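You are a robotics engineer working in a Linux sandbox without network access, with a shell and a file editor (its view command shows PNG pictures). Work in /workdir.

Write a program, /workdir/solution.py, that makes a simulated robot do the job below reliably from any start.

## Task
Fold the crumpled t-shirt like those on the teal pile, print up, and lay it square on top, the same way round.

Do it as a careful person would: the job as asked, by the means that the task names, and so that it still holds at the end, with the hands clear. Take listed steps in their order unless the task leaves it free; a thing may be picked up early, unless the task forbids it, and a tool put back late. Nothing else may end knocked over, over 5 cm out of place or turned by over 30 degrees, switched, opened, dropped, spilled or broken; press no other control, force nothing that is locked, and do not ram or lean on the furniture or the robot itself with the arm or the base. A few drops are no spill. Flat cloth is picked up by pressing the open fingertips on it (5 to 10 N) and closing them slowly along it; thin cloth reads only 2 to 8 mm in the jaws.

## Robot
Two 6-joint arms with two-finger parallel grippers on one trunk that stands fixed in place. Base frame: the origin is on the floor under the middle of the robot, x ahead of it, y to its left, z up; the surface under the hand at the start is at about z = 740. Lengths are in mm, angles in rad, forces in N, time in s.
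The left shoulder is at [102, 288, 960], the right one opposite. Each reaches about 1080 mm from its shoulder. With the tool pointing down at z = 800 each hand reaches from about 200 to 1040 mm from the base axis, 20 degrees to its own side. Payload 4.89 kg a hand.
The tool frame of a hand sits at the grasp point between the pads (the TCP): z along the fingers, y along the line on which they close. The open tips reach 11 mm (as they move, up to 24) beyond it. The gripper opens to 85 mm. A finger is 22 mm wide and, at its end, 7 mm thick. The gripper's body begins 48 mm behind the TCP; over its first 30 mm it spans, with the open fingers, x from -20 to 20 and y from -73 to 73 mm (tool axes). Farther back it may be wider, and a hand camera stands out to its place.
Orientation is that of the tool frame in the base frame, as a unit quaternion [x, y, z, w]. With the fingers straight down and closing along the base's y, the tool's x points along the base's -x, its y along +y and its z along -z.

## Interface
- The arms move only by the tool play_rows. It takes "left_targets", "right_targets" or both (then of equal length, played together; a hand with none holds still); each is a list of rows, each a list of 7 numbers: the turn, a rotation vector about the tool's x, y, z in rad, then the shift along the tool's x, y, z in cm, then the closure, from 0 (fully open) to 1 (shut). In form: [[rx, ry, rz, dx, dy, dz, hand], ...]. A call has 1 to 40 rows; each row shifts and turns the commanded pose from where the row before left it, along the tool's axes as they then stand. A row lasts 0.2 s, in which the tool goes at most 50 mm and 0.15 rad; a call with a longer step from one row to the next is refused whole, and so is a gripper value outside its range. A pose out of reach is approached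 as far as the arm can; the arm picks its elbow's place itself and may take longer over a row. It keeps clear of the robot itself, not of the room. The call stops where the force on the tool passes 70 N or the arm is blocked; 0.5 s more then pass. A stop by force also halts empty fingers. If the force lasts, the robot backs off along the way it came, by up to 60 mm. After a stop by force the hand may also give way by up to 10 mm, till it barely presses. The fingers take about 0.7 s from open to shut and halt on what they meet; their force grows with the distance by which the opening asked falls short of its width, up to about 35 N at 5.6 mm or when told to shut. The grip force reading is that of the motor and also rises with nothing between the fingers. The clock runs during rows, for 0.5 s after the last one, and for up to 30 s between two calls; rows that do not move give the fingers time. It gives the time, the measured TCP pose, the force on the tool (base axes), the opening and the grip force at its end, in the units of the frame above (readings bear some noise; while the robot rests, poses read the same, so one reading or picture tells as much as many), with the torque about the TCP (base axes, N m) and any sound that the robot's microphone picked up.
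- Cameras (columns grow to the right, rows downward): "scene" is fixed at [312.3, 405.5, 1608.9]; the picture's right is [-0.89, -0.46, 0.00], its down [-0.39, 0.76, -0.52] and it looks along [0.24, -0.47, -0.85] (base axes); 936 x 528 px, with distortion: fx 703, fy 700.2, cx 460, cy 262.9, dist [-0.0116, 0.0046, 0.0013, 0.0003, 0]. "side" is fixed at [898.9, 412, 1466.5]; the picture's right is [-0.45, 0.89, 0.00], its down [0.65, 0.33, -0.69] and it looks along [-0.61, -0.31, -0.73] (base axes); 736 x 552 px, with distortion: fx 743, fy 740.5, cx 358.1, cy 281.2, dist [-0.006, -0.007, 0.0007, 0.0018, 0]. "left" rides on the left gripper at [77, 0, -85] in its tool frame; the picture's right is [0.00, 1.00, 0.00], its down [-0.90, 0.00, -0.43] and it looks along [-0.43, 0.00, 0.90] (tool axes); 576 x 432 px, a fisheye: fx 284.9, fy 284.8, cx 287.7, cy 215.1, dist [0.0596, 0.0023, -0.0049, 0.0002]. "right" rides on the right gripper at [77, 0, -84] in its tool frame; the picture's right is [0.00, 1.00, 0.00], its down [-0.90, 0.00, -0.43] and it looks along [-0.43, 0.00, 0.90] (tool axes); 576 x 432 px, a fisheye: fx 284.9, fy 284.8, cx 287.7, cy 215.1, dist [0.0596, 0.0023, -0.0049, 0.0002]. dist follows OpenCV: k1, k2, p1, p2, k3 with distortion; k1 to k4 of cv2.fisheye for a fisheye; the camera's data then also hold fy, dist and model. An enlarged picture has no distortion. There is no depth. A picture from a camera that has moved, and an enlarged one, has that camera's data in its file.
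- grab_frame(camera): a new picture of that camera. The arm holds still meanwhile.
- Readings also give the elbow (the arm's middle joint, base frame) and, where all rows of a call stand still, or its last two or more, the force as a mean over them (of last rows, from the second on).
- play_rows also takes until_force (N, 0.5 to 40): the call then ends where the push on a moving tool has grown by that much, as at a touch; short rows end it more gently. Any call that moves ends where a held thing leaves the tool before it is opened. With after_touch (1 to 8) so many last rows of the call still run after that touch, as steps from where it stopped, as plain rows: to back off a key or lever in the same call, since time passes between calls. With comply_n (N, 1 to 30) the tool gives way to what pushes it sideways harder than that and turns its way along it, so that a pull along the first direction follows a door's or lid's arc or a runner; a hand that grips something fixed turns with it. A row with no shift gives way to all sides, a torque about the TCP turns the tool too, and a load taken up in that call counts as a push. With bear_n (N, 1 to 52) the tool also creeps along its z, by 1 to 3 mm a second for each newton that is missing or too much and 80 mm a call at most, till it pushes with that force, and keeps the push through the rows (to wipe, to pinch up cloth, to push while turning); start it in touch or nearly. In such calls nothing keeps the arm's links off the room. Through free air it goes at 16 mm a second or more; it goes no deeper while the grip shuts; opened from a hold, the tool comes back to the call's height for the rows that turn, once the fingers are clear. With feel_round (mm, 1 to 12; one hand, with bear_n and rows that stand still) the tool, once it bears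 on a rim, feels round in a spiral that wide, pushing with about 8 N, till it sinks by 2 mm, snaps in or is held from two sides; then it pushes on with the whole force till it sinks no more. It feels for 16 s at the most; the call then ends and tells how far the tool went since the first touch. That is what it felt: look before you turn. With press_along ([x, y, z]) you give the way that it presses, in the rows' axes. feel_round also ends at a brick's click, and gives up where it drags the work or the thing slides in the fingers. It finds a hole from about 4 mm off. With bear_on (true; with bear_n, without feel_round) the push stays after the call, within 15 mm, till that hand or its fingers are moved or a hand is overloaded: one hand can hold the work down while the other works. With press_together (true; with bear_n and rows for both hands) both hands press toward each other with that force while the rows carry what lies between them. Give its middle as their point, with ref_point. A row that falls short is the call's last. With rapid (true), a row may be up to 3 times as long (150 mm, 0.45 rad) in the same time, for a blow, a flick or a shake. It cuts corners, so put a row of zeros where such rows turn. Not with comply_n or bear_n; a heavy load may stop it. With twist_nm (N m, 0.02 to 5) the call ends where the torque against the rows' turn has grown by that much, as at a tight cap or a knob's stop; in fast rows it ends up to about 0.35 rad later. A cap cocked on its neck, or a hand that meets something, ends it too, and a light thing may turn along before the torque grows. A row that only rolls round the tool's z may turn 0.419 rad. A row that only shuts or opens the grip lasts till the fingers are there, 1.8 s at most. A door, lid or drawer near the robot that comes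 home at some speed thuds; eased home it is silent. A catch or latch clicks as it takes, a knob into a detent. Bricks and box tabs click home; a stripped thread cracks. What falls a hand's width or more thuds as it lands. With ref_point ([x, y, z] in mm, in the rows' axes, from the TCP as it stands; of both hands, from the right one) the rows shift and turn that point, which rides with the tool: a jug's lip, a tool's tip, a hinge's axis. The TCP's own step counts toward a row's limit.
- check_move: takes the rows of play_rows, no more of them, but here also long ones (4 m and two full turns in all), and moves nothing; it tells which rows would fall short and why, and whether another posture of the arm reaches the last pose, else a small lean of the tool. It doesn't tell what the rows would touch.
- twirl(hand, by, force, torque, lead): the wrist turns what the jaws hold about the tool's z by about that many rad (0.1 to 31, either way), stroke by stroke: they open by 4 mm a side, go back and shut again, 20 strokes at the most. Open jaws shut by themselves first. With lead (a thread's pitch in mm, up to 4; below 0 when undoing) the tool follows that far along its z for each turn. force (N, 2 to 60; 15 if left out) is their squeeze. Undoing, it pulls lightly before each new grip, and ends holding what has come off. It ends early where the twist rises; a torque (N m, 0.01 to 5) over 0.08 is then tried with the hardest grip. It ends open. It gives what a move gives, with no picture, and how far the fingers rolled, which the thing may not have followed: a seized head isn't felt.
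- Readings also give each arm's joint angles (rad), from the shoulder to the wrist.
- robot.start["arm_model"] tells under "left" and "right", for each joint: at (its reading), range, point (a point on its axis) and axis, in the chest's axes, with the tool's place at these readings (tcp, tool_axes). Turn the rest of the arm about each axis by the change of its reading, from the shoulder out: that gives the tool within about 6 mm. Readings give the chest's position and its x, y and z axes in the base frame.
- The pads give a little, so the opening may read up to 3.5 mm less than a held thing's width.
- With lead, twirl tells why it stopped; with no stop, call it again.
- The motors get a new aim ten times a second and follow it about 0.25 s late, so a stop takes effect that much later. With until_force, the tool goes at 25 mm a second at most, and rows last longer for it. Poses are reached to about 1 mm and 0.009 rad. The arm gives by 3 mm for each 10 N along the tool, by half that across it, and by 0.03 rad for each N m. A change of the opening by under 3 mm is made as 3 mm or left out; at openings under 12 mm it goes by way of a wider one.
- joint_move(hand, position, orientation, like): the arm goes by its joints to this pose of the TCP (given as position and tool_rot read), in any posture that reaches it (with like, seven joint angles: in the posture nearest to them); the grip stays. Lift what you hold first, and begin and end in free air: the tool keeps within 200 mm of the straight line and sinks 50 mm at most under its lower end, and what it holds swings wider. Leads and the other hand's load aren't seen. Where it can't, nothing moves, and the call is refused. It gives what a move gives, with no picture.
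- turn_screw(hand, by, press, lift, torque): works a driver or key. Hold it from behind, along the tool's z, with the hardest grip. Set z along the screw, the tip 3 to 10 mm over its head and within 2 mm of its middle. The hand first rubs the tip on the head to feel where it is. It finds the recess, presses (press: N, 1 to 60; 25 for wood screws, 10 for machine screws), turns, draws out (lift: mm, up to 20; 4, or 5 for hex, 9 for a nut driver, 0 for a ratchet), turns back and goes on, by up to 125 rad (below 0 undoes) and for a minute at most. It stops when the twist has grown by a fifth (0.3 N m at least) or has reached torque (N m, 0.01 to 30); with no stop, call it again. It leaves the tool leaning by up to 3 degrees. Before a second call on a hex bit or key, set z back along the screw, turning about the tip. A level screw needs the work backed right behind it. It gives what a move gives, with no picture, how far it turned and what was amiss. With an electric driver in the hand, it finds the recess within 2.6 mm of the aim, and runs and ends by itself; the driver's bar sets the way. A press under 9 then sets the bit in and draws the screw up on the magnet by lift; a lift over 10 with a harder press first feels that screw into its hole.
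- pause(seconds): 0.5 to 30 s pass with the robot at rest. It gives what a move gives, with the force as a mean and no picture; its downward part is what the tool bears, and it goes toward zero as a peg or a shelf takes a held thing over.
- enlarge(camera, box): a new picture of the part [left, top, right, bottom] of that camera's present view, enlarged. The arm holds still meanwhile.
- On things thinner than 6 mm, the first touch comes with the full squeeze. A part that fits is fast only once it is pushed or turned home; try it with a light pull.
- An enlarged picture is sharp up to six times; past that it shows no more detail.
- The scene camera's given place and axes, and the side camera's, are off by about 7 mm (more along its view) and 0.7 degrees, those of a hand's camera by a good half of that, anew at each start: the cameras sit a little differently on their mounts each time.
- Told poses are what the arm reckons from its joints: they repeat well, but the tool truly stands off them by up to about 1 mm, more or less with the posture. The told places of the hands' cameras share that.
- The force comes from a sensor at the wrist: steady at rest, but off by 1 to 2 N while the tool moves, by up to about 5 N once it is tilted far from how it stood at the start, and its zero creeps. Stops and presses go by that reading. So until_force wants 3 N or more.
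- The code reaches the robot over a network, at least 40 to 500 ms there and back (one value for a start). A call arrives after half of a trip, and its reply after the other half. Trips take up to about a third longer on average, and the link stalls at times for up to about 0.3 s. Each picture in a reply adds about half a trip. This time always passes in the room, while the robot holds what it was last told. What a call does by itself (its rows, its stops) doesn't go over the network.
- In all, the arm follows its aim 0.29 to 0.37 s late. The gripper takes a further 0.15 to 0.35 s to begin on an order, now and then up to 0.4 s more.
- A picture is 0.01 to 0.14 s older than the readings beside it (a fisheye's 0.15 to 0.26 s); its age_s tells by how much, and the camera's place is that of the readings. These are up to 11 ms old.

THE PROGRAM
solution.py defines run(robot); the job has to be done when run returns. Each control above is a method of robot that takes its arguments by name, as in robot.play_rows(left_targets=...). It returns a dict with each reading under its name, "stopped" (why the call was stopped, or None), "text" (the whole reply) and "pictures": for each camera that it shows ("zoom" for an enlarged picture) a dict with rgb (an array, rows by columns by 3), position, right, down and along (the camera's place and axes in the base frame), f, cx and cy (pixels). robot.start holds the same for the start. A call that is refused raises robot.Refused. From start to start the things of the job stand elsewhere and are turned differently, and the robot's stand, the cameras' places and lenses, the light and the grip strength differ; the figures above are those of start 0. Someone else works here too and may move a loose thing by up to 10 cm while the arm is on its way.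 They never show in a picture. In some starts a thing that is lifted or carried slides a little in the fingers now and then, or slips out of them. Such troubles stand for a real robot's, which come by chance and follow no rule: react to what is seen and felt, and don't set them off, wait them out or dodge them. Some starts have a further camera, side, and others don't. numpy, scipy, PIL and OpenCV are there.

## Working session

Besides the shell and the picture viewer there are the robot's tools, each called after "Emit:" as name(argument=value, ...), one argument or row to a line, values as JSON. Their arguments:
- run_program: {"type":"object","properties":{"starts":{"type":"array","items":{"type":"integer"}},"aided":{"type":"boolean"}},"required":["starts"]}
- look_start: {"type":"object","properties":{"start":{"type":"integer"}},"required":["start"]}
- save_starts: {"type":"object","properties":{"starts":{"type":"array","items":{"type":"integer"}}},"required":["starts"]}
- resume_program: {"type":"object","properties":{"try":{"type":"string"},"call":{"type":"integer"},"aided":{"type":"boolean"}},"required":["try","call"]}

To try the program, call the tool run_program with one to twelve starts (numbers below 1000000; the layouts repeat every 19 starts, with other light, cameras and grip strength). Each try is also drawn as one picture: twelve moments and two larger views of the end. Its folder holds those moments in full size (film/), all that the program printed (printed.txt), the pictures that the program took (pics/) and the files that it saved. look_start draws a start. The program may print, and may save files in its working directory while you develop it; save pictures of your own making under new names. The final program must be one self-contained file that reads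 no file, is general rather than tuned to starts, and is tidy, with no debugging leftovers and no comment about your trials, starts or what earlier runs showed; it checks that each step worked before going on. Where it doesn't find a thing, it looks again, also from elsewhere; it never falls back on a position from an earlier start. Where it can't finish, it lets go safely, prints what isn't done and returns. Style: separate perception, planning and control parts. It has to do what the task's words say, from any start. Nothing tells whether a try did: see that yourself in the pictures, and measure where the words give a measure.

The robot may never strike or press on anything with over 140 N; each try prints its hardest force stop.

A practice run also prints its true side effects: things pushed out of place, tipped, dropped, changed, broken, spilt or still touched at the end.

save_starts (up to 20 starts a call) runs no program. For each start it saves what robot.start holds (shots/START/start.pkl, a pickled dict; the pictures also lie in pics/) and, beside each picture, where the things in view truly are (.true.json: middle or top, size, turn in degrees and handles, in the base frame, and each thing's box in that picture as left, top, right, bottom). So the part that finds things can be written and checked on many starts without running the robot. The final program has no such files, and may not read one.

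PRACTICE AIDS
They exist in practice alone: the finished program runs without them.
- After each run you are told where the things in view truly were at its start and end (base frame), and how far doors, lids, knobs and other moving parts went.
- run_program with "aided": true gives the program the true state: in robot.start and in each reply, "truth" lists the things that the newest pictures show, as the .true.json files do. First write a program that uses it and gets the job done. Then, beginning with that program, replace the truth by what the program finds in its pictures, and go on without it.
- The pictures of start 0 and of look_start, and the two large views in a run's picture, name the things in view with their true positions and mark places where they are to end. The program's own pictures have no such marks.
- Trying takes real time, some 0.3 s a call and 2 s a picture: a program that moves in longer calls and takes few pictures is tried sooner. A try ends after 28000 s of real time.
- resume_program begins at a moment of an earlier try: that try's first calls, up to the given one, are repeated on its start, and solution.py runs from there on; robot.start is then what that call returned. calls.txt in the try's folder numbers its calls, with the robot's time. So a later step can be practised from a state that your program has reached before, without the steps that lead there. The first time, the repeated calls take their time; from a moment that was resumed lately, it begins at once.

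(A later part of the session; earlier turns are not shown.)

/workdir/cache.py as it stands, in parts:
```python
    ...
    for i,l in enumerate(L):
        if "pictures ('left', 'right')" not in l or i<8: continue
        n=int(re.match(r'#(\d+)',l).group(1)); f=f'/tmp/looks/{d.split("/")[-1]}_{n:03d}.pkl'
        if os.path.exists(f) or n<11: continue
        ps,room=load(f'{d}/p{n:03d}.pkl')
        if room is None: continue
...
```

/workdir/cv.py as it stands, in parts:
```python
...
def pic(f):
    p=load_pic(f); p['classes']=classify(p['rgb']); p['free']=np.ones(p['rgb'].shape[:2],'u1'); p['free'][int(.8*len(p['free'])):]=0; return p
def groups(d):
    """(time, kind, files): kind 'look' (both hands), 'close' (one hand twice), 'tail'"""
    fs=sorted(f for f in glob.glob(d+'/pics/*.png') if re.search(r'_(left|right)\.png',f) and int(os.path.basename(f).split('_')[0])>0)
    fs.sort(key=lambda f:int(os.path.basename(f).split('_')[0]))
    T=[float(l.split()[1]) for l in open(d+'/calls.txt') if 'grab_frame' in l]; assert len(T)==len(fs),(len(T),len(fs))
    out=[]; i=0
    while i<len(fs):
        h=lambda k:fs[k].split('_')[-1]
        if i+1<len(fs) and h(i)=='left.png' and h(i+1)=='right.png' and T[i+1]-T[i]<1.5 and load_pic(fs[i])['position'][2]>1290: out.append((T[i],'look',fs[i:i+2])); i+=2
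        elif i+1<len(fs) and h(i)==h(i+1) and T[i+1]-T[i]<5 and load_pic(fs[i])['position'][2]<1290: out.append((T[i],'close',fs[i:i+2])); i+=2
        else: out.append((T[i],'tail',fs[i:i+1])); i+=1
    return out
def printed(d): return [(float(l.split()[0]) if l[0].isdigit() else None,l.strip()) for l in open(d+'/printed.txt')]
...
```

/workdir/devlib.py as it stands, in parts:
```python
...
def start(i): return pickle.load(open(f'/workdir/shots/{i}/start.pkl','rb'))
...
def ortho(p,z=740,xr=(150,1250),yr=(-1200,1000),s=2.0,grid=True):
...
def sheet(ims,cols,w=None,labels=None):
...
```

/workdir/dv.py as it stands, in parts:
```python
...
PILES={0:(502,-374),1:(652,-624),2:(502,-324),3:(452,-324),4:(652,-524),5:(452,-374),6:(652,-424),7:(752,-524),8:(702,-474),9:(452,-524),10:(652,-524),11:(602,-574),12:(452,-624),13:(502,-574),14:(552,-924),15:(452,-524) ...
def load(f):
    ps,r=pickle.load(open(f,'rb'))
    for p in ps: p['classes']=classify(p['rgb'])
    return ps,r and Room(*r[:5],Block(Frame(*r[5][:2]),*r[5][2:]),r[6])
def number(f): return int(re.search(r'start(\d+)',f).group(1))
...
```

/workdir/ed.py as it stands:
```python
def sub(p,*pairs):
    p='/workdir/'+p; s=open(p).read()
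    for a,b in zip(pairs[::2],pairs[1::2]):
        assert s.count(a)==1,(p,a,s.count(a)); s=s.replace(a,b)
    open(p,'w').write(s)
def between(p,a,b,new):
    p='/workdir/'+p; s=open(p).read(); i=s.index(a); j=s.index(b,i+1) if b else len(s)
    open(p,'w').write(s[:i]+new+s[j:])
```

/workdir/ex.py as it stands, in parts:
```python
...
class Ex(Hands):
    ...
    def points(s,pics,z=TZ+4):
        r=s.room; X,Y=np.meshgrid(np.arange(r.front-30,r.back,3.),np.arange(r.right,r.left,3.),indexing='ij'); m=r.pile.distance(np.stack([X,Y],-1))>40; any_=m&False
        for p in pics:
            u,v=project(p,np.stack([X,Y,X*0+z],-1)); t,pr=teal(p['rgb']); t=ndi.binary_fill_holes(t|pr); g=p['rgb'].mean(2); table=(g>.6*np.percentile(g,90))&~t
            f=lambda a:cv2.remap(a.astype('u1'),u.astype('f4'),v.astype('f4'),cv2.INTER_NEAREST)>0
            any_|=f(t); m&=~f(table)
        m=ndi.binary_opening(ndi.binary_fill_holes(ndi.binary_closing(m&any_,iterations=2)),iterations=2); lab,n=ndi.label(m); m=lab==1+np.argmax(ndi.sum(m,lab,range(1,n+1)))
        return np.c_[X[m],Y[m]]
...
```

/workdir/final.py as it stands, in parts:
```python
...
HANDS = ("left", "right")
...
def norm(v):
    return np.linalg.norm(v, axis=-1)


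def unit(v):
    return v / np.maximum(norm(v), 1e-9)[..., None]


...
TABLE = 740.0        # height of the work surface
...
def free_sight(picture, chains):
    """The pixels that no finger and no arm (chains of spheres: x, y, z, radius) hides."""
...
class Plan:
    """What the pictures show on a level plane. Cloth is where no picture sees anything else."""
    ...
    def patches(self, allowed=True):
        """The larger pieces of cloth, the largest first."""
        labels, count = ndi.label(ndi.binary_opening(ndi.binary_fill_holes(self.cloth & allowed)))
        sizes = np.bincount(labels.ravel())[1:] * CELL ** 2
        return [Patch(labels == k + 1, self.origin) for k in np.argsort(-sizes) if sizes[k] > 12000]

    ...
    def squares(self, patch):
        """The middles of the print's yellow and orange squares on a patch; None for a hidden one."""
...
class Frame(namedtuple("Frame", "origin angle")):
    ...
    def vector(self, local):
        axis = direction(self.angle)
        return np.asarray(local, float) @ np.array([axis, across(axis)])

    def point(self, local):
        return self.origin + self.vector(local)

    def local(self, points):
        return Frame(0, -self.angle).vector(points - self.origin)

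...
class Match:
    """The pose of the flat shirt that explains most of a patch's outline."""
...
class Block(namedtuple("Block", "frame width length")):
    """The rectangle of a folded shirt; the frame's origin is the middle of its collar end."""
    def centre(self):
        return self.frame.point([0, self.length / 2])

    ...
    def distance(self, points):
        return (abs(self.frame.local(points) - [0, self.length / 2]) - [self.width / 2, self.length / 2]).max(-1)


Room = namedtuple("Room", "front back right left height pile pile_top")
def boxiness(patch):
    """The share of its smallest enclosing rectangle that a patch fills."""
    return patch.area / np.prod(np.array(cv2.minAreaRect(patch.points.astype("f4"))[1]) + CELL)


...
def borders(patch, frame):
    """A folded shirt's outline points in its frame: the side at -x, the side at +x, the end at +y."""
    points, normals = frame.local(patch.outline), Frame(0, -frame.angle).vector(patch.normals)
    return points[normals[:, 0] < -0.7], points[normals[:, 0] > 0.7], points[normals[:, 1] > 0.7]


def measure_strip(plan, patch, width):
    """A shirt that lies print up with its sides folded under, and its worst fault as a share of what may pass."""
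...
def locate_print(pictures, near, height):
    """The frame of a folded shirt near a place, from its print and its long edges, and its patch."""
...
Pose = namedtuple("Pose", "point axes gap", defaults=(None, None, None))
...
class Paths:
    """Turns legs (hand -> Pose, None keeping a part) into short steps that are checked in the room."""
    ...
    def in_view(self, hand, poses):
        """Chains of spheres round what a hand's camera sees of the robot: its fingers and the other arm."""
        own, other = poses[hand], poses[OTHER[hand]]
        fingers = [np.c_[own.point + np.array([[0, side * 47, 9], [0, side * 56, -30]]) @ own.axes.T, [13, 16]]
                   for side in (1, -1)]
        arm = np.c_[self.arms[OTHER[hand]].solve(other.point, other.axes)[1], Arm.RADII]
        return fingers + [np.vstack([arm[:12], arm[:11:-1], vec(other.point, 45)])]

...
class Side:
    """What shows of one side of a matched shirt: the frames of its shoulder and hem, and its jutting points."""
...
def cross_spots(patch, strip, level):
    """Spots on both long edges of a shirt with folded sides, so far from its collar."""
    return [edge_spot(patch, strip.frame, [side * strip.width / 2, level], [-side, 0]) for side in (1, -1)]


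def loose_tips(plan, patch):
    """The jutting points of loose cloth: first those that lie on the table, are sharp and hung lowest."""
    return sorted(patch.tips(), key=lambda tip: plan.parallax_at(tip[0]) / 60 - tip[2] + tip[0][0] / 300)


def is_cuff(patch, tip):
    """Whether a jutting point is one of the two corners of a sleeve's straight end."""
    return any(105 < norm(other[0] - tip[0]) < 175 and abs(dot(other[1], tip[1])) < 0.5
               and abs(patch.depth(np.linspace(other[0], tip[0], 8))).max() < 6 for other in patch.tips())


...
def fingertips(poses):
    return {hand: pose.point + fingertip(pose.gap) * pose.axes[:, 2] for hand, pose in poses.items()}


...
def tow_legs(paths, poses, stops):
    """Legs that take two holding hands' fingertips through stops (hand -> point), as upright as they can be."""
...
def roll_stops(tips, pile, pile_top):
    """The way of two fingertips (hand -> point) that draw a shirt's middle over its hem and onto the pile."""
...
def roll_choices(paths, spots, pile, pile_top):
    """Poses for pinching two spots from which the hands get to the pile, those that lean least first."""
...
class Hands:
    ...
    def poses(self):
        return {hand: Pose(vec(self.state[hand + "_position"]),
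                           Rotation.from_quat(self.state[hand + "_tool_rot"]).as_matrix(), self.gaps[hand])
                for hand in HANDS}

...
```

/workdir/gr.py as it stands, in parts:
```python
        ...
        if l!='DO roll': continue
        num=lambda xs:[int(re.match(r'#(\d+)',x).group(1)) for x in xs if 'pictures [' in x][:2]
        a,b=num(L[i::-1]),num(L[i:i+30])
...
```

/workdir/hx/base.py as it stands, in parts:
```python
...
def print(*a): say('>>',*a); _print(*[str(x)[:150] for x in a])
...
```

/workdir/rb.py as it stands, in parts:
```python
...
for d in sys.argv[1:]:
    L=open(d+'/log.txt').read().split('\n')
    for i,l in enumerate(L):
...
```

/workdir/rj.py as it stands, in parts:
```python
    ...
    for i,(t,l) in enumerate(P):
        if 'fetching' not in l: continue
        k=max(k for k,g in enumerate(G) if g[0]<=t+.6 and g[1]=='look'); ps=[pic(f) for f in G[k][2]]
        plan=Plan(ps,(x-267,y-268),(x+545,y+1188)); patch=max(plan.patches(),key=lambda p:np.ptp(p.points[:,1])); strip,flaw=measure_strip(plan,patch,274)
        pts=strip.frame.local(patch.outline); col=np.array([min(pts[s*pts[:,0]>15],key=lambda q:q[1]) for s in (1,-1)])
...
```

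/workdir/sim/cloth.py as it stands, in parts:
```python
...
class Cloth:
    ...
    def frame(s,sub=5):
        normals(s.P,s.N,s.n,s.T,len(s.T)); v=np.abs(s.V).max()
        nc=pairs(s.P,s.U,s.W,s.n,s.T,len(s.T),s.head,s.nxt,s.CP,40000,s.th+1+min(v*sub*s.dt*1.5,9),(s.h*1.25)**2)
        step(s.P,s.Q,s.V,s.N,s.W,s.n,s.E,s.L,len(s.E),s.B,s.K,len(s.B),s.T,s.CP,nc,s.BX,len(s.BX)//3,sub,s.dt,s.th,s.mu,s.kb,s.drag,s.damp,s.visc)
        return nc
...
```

View /workdir/v/a.png

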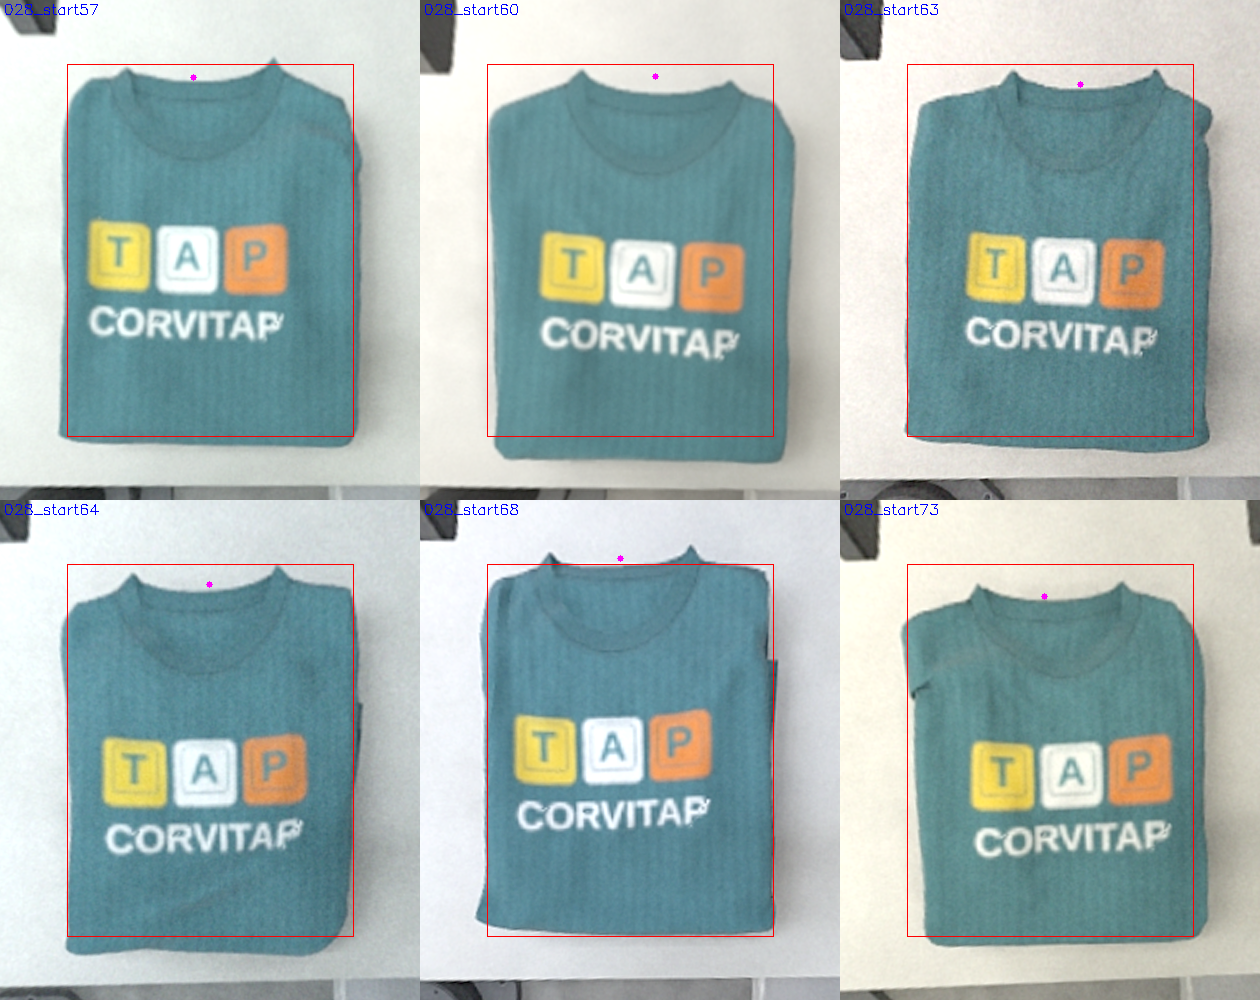

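```bash
cd /workdir; export OMP_NUM_THREADS=1; cat >> cv.py <<'EOF'
def pair(d,fs):
    paths=Paths(pickle.load(open(f'/workdir/shots/{number(d)%19}/start.pkl','rb'))); ps=[pic(f) for f in fs]; poses={}
    for h,p in zip(HANDS,ps):
        A=np.c_[unit(-.43*p['along']-.9*p['down']),p['right'],unit(.9*p['along']-.43*p['down'])]; poses[h]=Pose(p['position']-A@[77,0,-85],A,85)
    for h,p in zip(HANDS,ps): p['free']=free_sight(p,paths.in_view(h,poses))
    return ps
def loose(d,fs):
    ps=pair(d,fs); x,y=PILES[number(d)%19]; plan=Plan(ps,(x-267,y-268),(x+545,y+1188))
    pp=[p for p in plan.patches() if not(boxiness(p)>.85 and 85000<p.area<135000 and (abs(p.centre[1]-y)<60 or p.centre[1]>y+950))]
    return ps,plan,pp[0] if pp else None
EOF
python3 - <<'EOF'
from ed import sub
sub('rj.py','''ps=[pic(f) for f in G[k][2]]
        plan=Plan(ps,(x-267,y-268),(x+545,y+1188)); patch=max(plan.patches(),key=lambda p:np.ptp(p.points[:,1])); strip''','''ps,plan,patch=loose(d,G[k][2])
        strip''')
EOF
python3 rj.py runs/028_start63 runs/028_start68 runs/028_start73
```

```text
028_start63 159.0 REJ strip w 279 l 683 off 18 collar [10. 12.] 8 | flaw 1.16 print [13. -7.] ang -0.018 box [-163.   -5.] [151. 372.] jut [6, 2, 3]
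028_start63 539.0 REJ strip w 275 l 681 off 22 collar [ 4. 14.] 12 | flaw 1.07 print [23. -7.] ang 0.024 box [-157.   -5.] [155. 366.] jut [7, 2, 3]
028_start63 1153.0 ok  strip w 278 l 679 off -2 collar [-14.   8.] 4 | flaw 1.18 print [-10.  -7.] ang -0.029 box [-159.   -7.] [156. 374.] jut [4, 3, 5]Traceback (most recent call last):
  File "/workdir/rj.py", line 10, in <module>
    pts=strip.frame.local(patch.outline); col=np.array([min(pts[s*pts[:,0]>15],key=lambda q:q[1]) for s in (1,-1)])
        ^^^^^^^^^^^
AttributeError: 'NoneType' object has no attribute 'frame'
```

View /workdir/v/a.png

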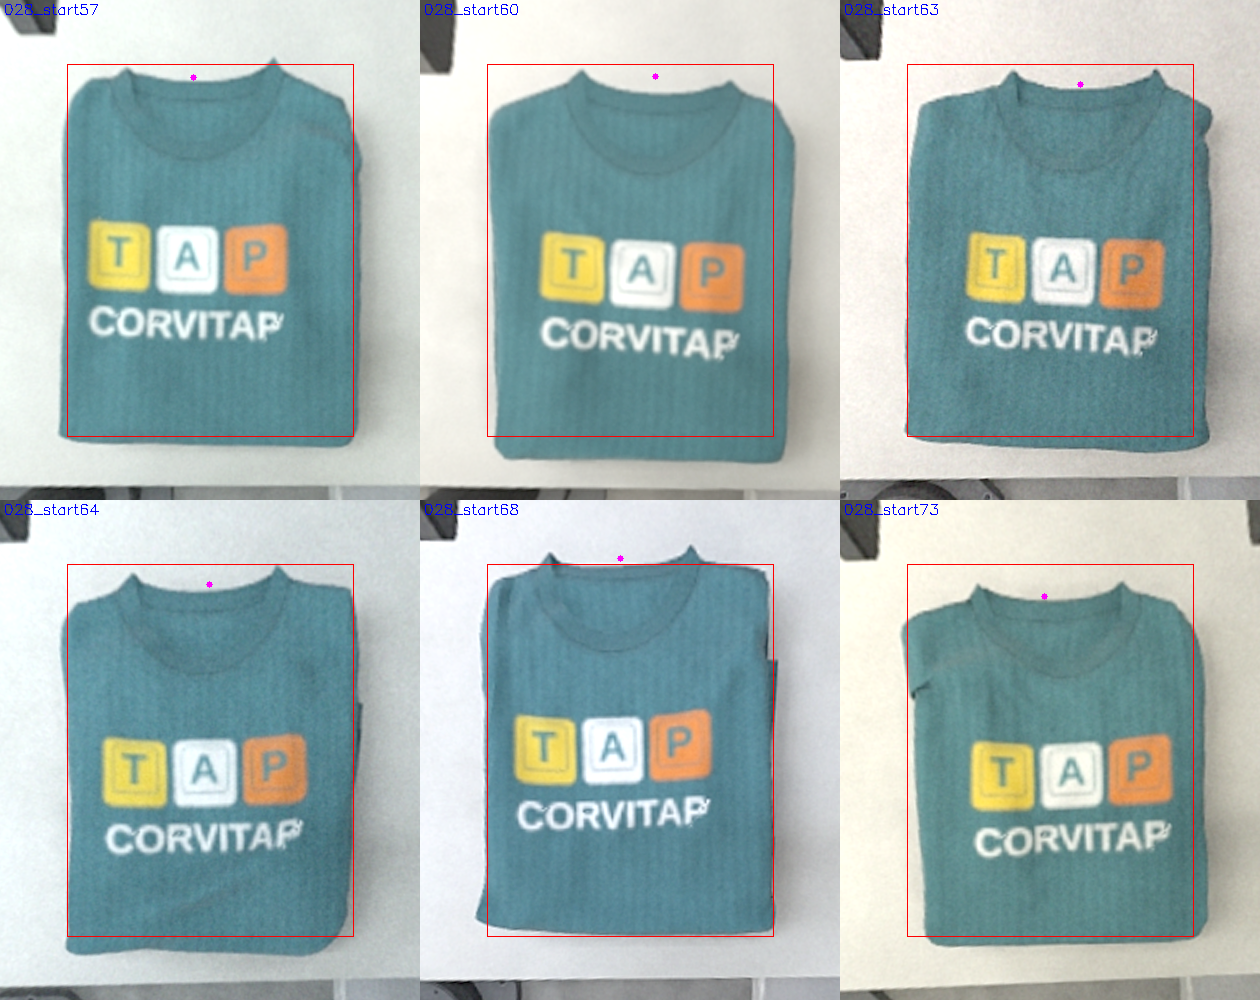

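```bash
cd /workdir; export OMP_NUM_THREADS=1; python3 - <<'EOF'
from cv import *
G=groups('runs/028_start68'); print([(t,k) for t,k,f in G if 530<t<690])
EOF
sed -i 's/T\[i+1\]-T\[i\]<1.5/T[i+1]-T[i]<2.2/' cv.py; rm v/a.png; python3 rj.py runs/028_start63 runs/028_start68 runs/028_start73 2>&1 | tail -4; ls v/a.png
```

```text
[(542.3, 'look'), (576.8, 'look'), (579.1, 'close'), (597.6, 'close'), (620.5, 'close'), (647.6, 'close'), (683.3, 'close')]
  File "/workdir/rj.py", line 10, in <module>
    pts=strip.frame.local(patch.outline); col=np.array([min(pts[s*pts[:,0]>15],key=lambda q:q[1]) for s in (1,-1)])
        ^^^^^^^^^^^
AttributeError: 'NoneType' object has no attribute 'frame'ls: cannot access 'v/a.png': No such file or directory
```

```bash
cd /workdir; export OMP_NUM_THREADS=1; sed -i 's/g\[0\]<=t+.6/g[0]<=t+1.6/' rj.py; python3 rj.py runs/028_start63 runs/028_start68 runs/028_start73 2>&1 | tail -4; ls v/a.png
cat > lv.py <<'EOF'
"""lv.py dir[:t0:t1]... : looks of a clean run with the planner's reading"""
from cv import *
ims=[]; S=float(os.environ.get('S',4.6)); C=int(os.environ.get('C',10))
for d in sys.argv[1:]:
    d,*rg=d.split(':'); P=[p for p in printed(d) if p[0]]
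    for t,k,fs in groups(d)[2:]:
        if k!='look' or rg and not float(rg[0])<=t<=float(rg[1]): continue
        ps,plan,p=loose(d,fs)
        if not p: continue
        c=p.centre; xr=(c[0]-380,c[0]+380); yr=(c[1]-460,c[1]+460)
        im=ortho(ps[np.argmin([norm(q['position'][:2]-c) for q in ps])],744,xr,yr,2.,False); im=(255*np.clip(im/np.percentile(im,97),0,1)**.7).astype('u1'); im=cv2.resize(im,None,fx=2/S,fy=2/S,interpolation=cv2.INTER_AREA)
        do=next((l.split()[2][:4] for tt,l in P if abs(tt-t)<2.2),'')
        if do=='draw':
            m=Match(p,plan.squares(p)); sides=[Side(m,s) for s in (1,-1)] if m.quality>500 else []; sides.sort(key=lambda s:m.frame.vector([s.sign,0])[0])
            g=[('c',s.cuff) for s in sides if s.cuff]+[('h',s.corner) for s in sides if s.hem and s.corner]+[('n',s.neck) for s in sides if s.neck]+[('C' if is_cuff(p,q) else 'H',q) for q in loose_tips(plan,p)]
            q=g[0][1][0]; cv2.circle(im,(int((yr[1]-q[1])/S),int((xr[1]-q[0])/S)),3,(255,0,255),-1); do+=f' {g[0][0]} q{m.quality:.0f}'
        cv2.putText(im,f'{d[-2:]} {t:.0f} {do}',(3,12),0,.42,(255,0,0),1); ims.append(im)
cv2.imwrite(os.environ.get('O','v/a.png'),sheet(ims,min(C,len(ims))))
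EOF
O=v/b.png python3 lv.py runs/028_start60 runs/028_start63 runs/028_start68; O=v/c.png python3 lv.py runs/028_start73
```

```text
028_start63 1153.0 ok  strip w 278 l 679 off -2 collar [-14.   8.] 4 | flaw 1.18 print [-10.  -7.] ang -0.029 box [-159.   -7.] [156. 374.] jut [4, 3, 5]
028_start68 576.0 ok  strip w 271 l 674 off 12 collar [28. 11.] 10 | flaw 0.94 print [ 19. -26.] ang 0.012 box [-140.  -27.] [155. 358.] jut [3, 8, 2]
028_start73 249.0 REJ strip w 271 l 680 off -18 collar [-9. 11.] 11 | flaw 1.05 print [-24.   3.] ang 0.021 box [-153.    6.] [157. 379.] jut [5, 11, 9]
028_start73 1045.0 ok  strip w 268 l 680 off -13 collar [-5. 15.] 12 | flaw 1.03 print [-15.   2.] ang 0.06 box [-155.    7.] [156. 375.] jut [5, 6, 5]
v/a.png
```

View /workdir/v/a.png

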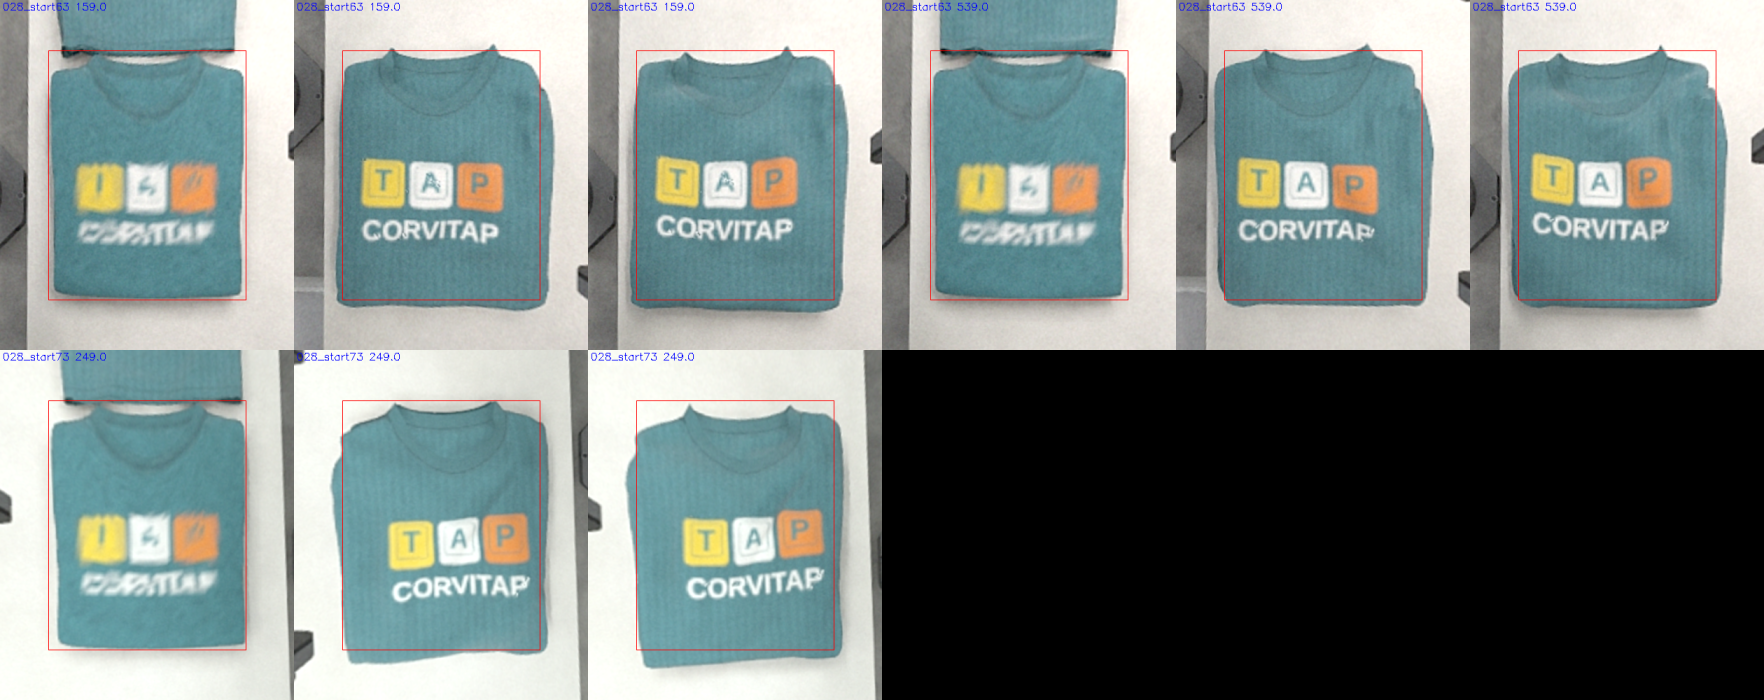

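View /workdir/v/b.png

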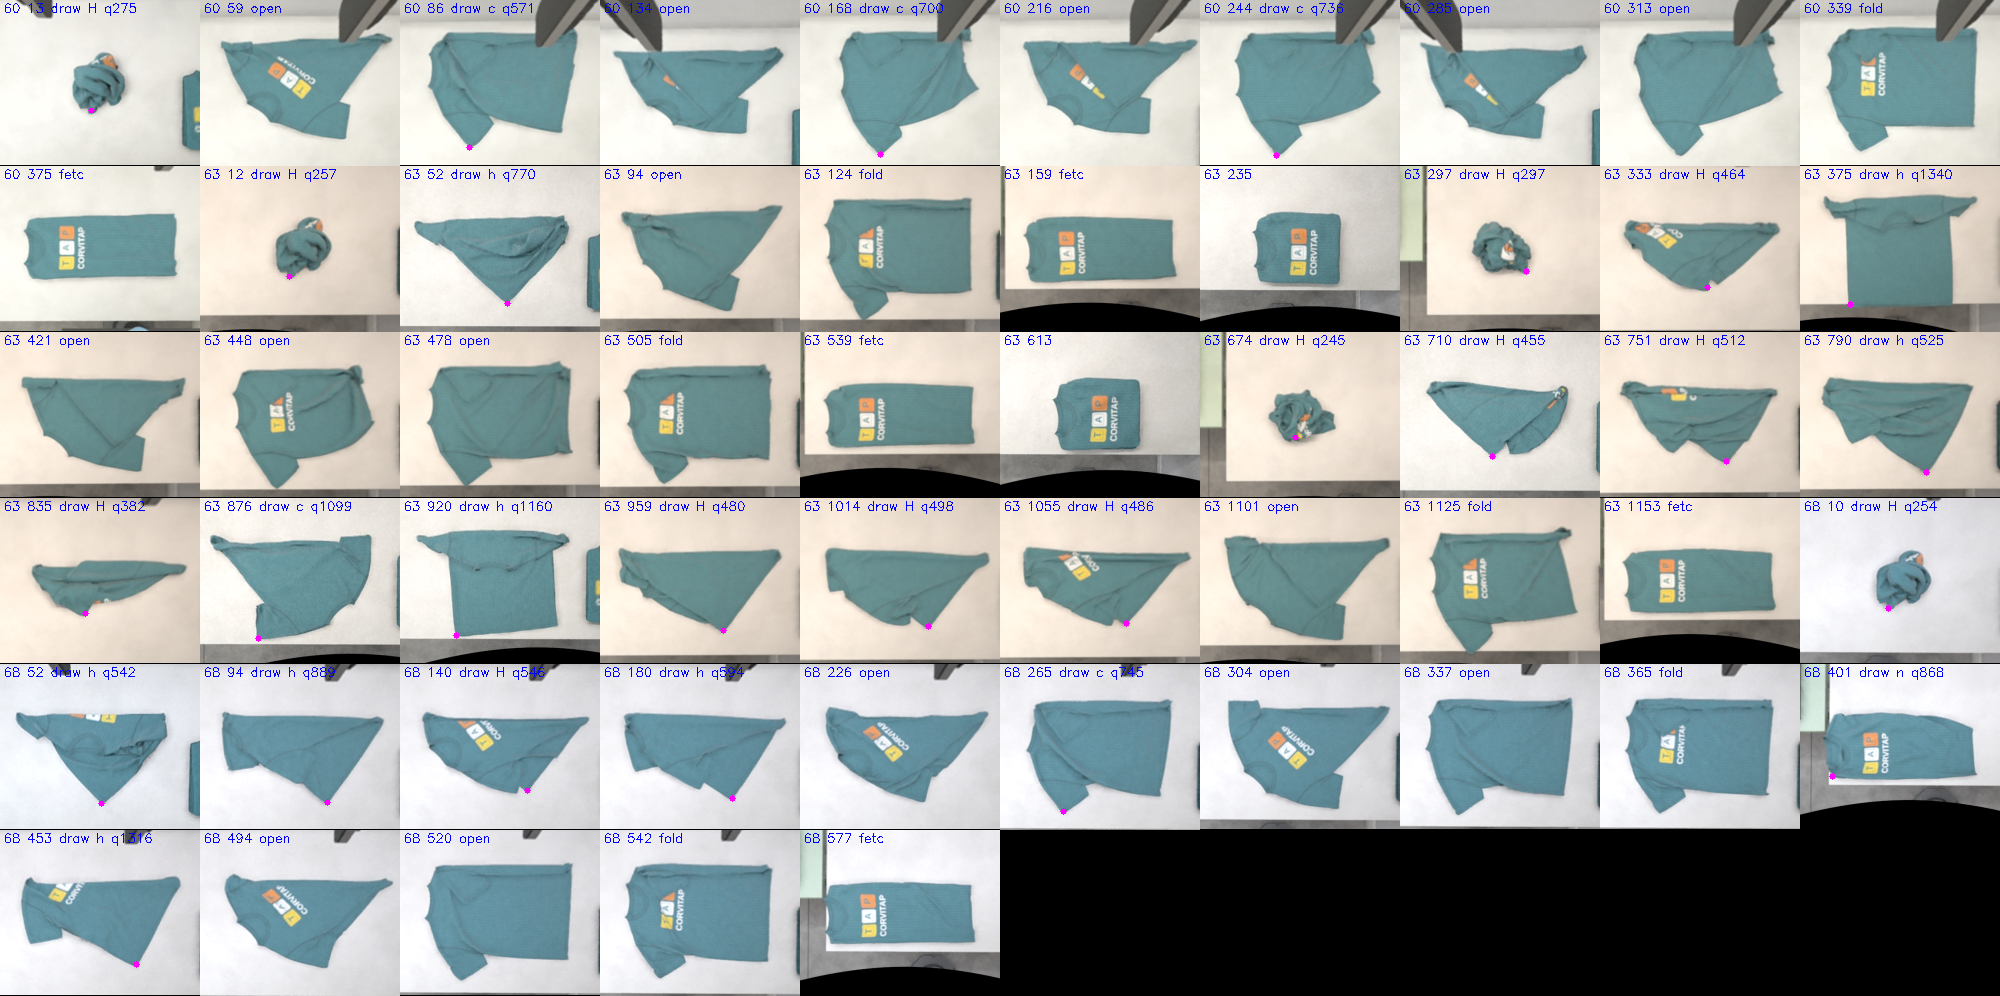

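View /workdir/v/c.png

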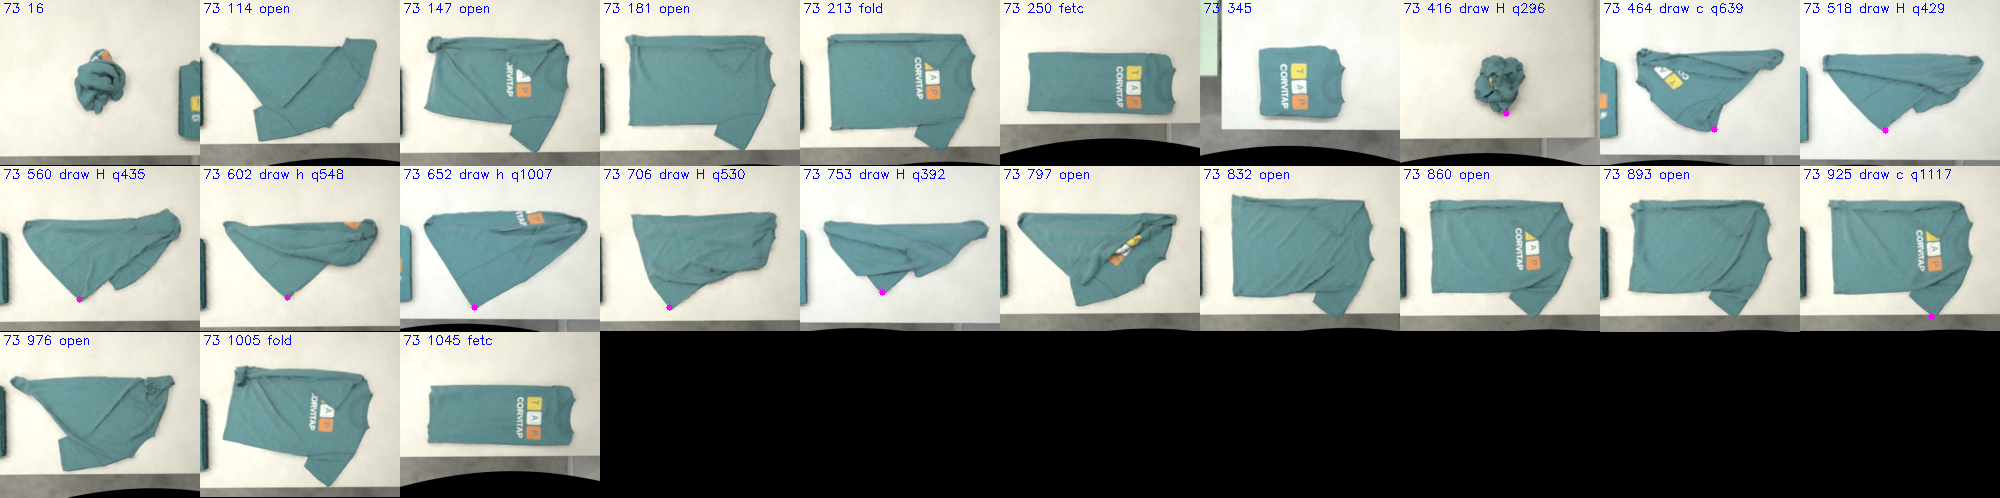

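```bash
cd /workdir; export OMP_NUM_THREADS=1; cat > ln.py <<'EOF'
from cv import *
def report(tag,d,strip,patch,pile,f2,p2):
    x,y=PILES[number(d)%19]; paths=Paths(pickle.load(open(f'/workdir/shots/{number(d)%19}/start.pkl','rb'))); paths.room=Room(x-255,x+545,y-268,y+1188,TABLE,pile,771)
    ch=roll_choices(paths,cross_spots(patch,strip,381),pile,771)
    legs=tow_legs(paths,ch[0],roll_stops(fingertips(ch[0]),pile,771)); a=pile.frame.vector([0,1])
    lean=[round(float(p.axes[:2,2]@a),2) for p in legs[-1].values()]; lean0=[round(float(p.axes[:2,2]@a),2) for p in ch[0].values()]
    loc=pile.frame.local(p2.outline); o=strip.frame.local(patch.outline); far=np.sign(strip.frame.vector([1,0])[0])
    ends=[o[(o[:,1]>a)&(o[:,1]<b),0]*far for a,b in ((70,130),(350,410),(600,660))]
    col=min(o[:,1]); e=borders(p2,f2)[2]; fold=np.median(pile.frame.local(f2.point(e))[:,1])
    print(tag,'x',round(pile.centre()[0]),'lean',lean0,lean,'ahead',round(pile.frame.local(f2.point([0,196]))[1]-196),'fold',round(fold),'top',round(loc[:,1].min()),'col',round(col),'strip near/far',[(round(e.min()),round(e.max())) for e in ends])
for d in sorted(glob.glob('runs/028_start*')):
    G=groups(d); P=printed(d)
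    for i,(t,l) in enumerate(P):
        if 'fetching' not in l: continue
        k=max(k for k,g in enumerate(G) if g[0]<=t+1.6 and g[1]=='look'); ps,plan,patch=loose(d,G[k][2]); strip,flaw=measure_strip(plan,patch,274)
        C=[g for g in G[k+1:] if g[1]=='close'][:4]; near=strip.frame.point([0,strip.length+200]); fr,pa=locate_print([pic(f) for f in C[2][2]],near,766)
        report(d[-2:],d,strip,patch,Block(fr,282,355),*locate_print([pic(f) for f in C[3][2]],near,786))
for d in sorted(glob.glob('runs/02[67]_start*')):
    L=open(d+'/log.txt').read().split('\n'); num=lambda l:int(re.match(r'#(\d+)',l).group(1))
    for i,l in enumerate(L):
        if l!='DO roll': continue
        j=next(j for j in range(i,0,-1) if "pictures ('left', 'right')" in L[j]); ps,room=load(f'{d}/p{num(L[j]):03d}.pkl')
        plan=Plan(ps,(room.front-12,room.right),(room.back,room.left)); patch=plan.patches(room.pile.distance(plan.grid)>30)[0]; strip,_=measure_strip(plan,patch,274)
        a=[num(x) for x in L[j:i] if 'pictures [' in x][-2:]; b=[num(x) for x in L[i:] if 'pictures [' in x][:2]; near=strip.frame.point([0,strip.length+200])
        get=lambda ns:[load(f'{d}/p{n:03d}.pkl')[0][0] for n in ns]
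        report(d[-2:],d,strip,patch,Block(locate_print(get(a),near,766)[0],282,355),*locate_print(get(b),near,786))
EOF
python3 ln.py
```

```text
57 x 553 lean [0.0, 0.0] [0.3, 0.0] ahead -16 fold 367 top -14 col 7 strip near/far [(-143, 142), (-143, 146), (-145, 143)]
60 x 525 lean [0.0, 0.0] [0.3, 0.0] ahead -13 fold 369 top -17 col 12 strip near/far [(-138, 133), (-135, 138), (-139, 137)]
63 x 576 lean [0.0, 0.0] [0.43, 0.0] ahead -7 fold 366 top -5 col 8 strip near/far [(-149, 145), (-142, 143), (-136, 131)]
63 x 575 lean [0.0, 0.0] [0.29, 0.0] ahead -7 fold 365 top -5 col 12 strip near/far [(-145, 138), (-138, 141), (-134, 127)]
63 x 568 lean [0.0, 0.0] [0.43, 0.0] ahead -7 fold 365 top -7 col 4 strip near/far [(-142, 139), (-141, 147), (-136, 130)]
64 x 679 lean [-0.0, -0.33] [0.15, -0.15] ahead -10 fold 369 top -16 col 19 strip near/far [(-136, 131), (-135, 137), (-133, 129)]
68 x 534 lean [0.0, 0.0] [0.15, -0.15] ahead -26 fold 357 top -27 col 10 strip near/far [(-140, 133), (-135, 141), (-136, 129)]
73 x 657 lean [0.0, 0.0] [0.01, 0.44] ahead 3 fold 367 top 6 col 11 strip near/far [(-138, 139), (-136, 137), (-134, 135)]
73 x 658 lean [0.0, 0.0] [0.01, 0.44] ahead 2 fold 369 top 7 col 12 strip near/far [(-136, 138), (-136, 135), (-132, 130)]
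40 x 540 lean [-0.0, 0.0] [0.3, 0.0] ahead -14 fold 368 top -24 col 8 strip near/far [(-135, 129), (-132, 134), (-138, 132)]
46 x 629 lean [-0.0, 0.0] [0.55, 0.0] ahead -5 fold 372 top -4 col 16 strip near/far [(-135, 132), (-138, 138), (-142, 145)]
50 x 532 lean [0.0, -0.0] [0.3, -0.15] ahead -20 fold 365 top -30 col 9 strip near/far [(-139, 134), (-138, 145), (-138, 130)]
52 x 544 lean [0.01, 0.0] [0.01, 0.15] ahead -20 fold 362 top -23 col 17 strip near/far [(-125, 127), (-136, 137), (-131, 136)]
54 x 639 lean [0.0, 0.0] [0.01, 0.44] ahead 0 fold 369 top -13 col 4 strip near/far [(-133, 129), (-133, 134), (-137, 132)]
54 x 646 lean [-0.0, 0.0] [0.01, 0.44] ahead 8 fold 375 top 10 col 28 strip near/far [(-130, 129), (-133, 135), (-137, 133)]
54 x 636 lean [-0.0, 0.0] [0.0, 0.43] ahead -4 fold 368 top -9 col 2 strip near/far [(-131, 128), (-130, 132), (-131, 126)]
41 x 549 lean [-0.0, 0.0] [0.16, 0.01] ahead -8 fold 372 top -13 col 8 strip near/far [(-143, 136), (-138, 143), (-140, 132)]
49 x 530 lean [0.0, 0.0] [0.15, -0.15] ahead -24 fold 356 top -21 col 11 strip near/far [(-141, 139), (-140, 141), (-140, 137)]
```

```bash
cd /workdir; ls; wc -l src/*.py solution.py; diff -r src /tmp/src_028 && echo same
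```

```text
__pycache__
cache.py
cl.py
co.py
co2.py
cv.py
devlib.py
dr.py
dv.py
e1.py
ed.py
en.py
ex.py
fin.py
final.py
fl.py
fm.py
fo.py
gr.py
hx
kin.py
kn.py
lk.py
ln.py
loc
loc.py
lv.py
mk.py
oo.py
pics
rb.py
rj.py
runs
shots
sim
sm.sh
sn.py
solution.py
sq.py
src
st.py
start0
sv.py
t2.py
t3.py
t4.py
t5.py
t6.py
t7.py
t_arm.py
t_clamp.py
t_lane.py
t_tow.py
v
vz.py
xp.py
    76 src/a_geometry.py
   381 src/b_perception.py
   175 src/c_arms.py
   329 src/d_plans.py
   163 src/e_control.py
   490 src/f_job.py
  1624 solution.py
  3238 total
same
```

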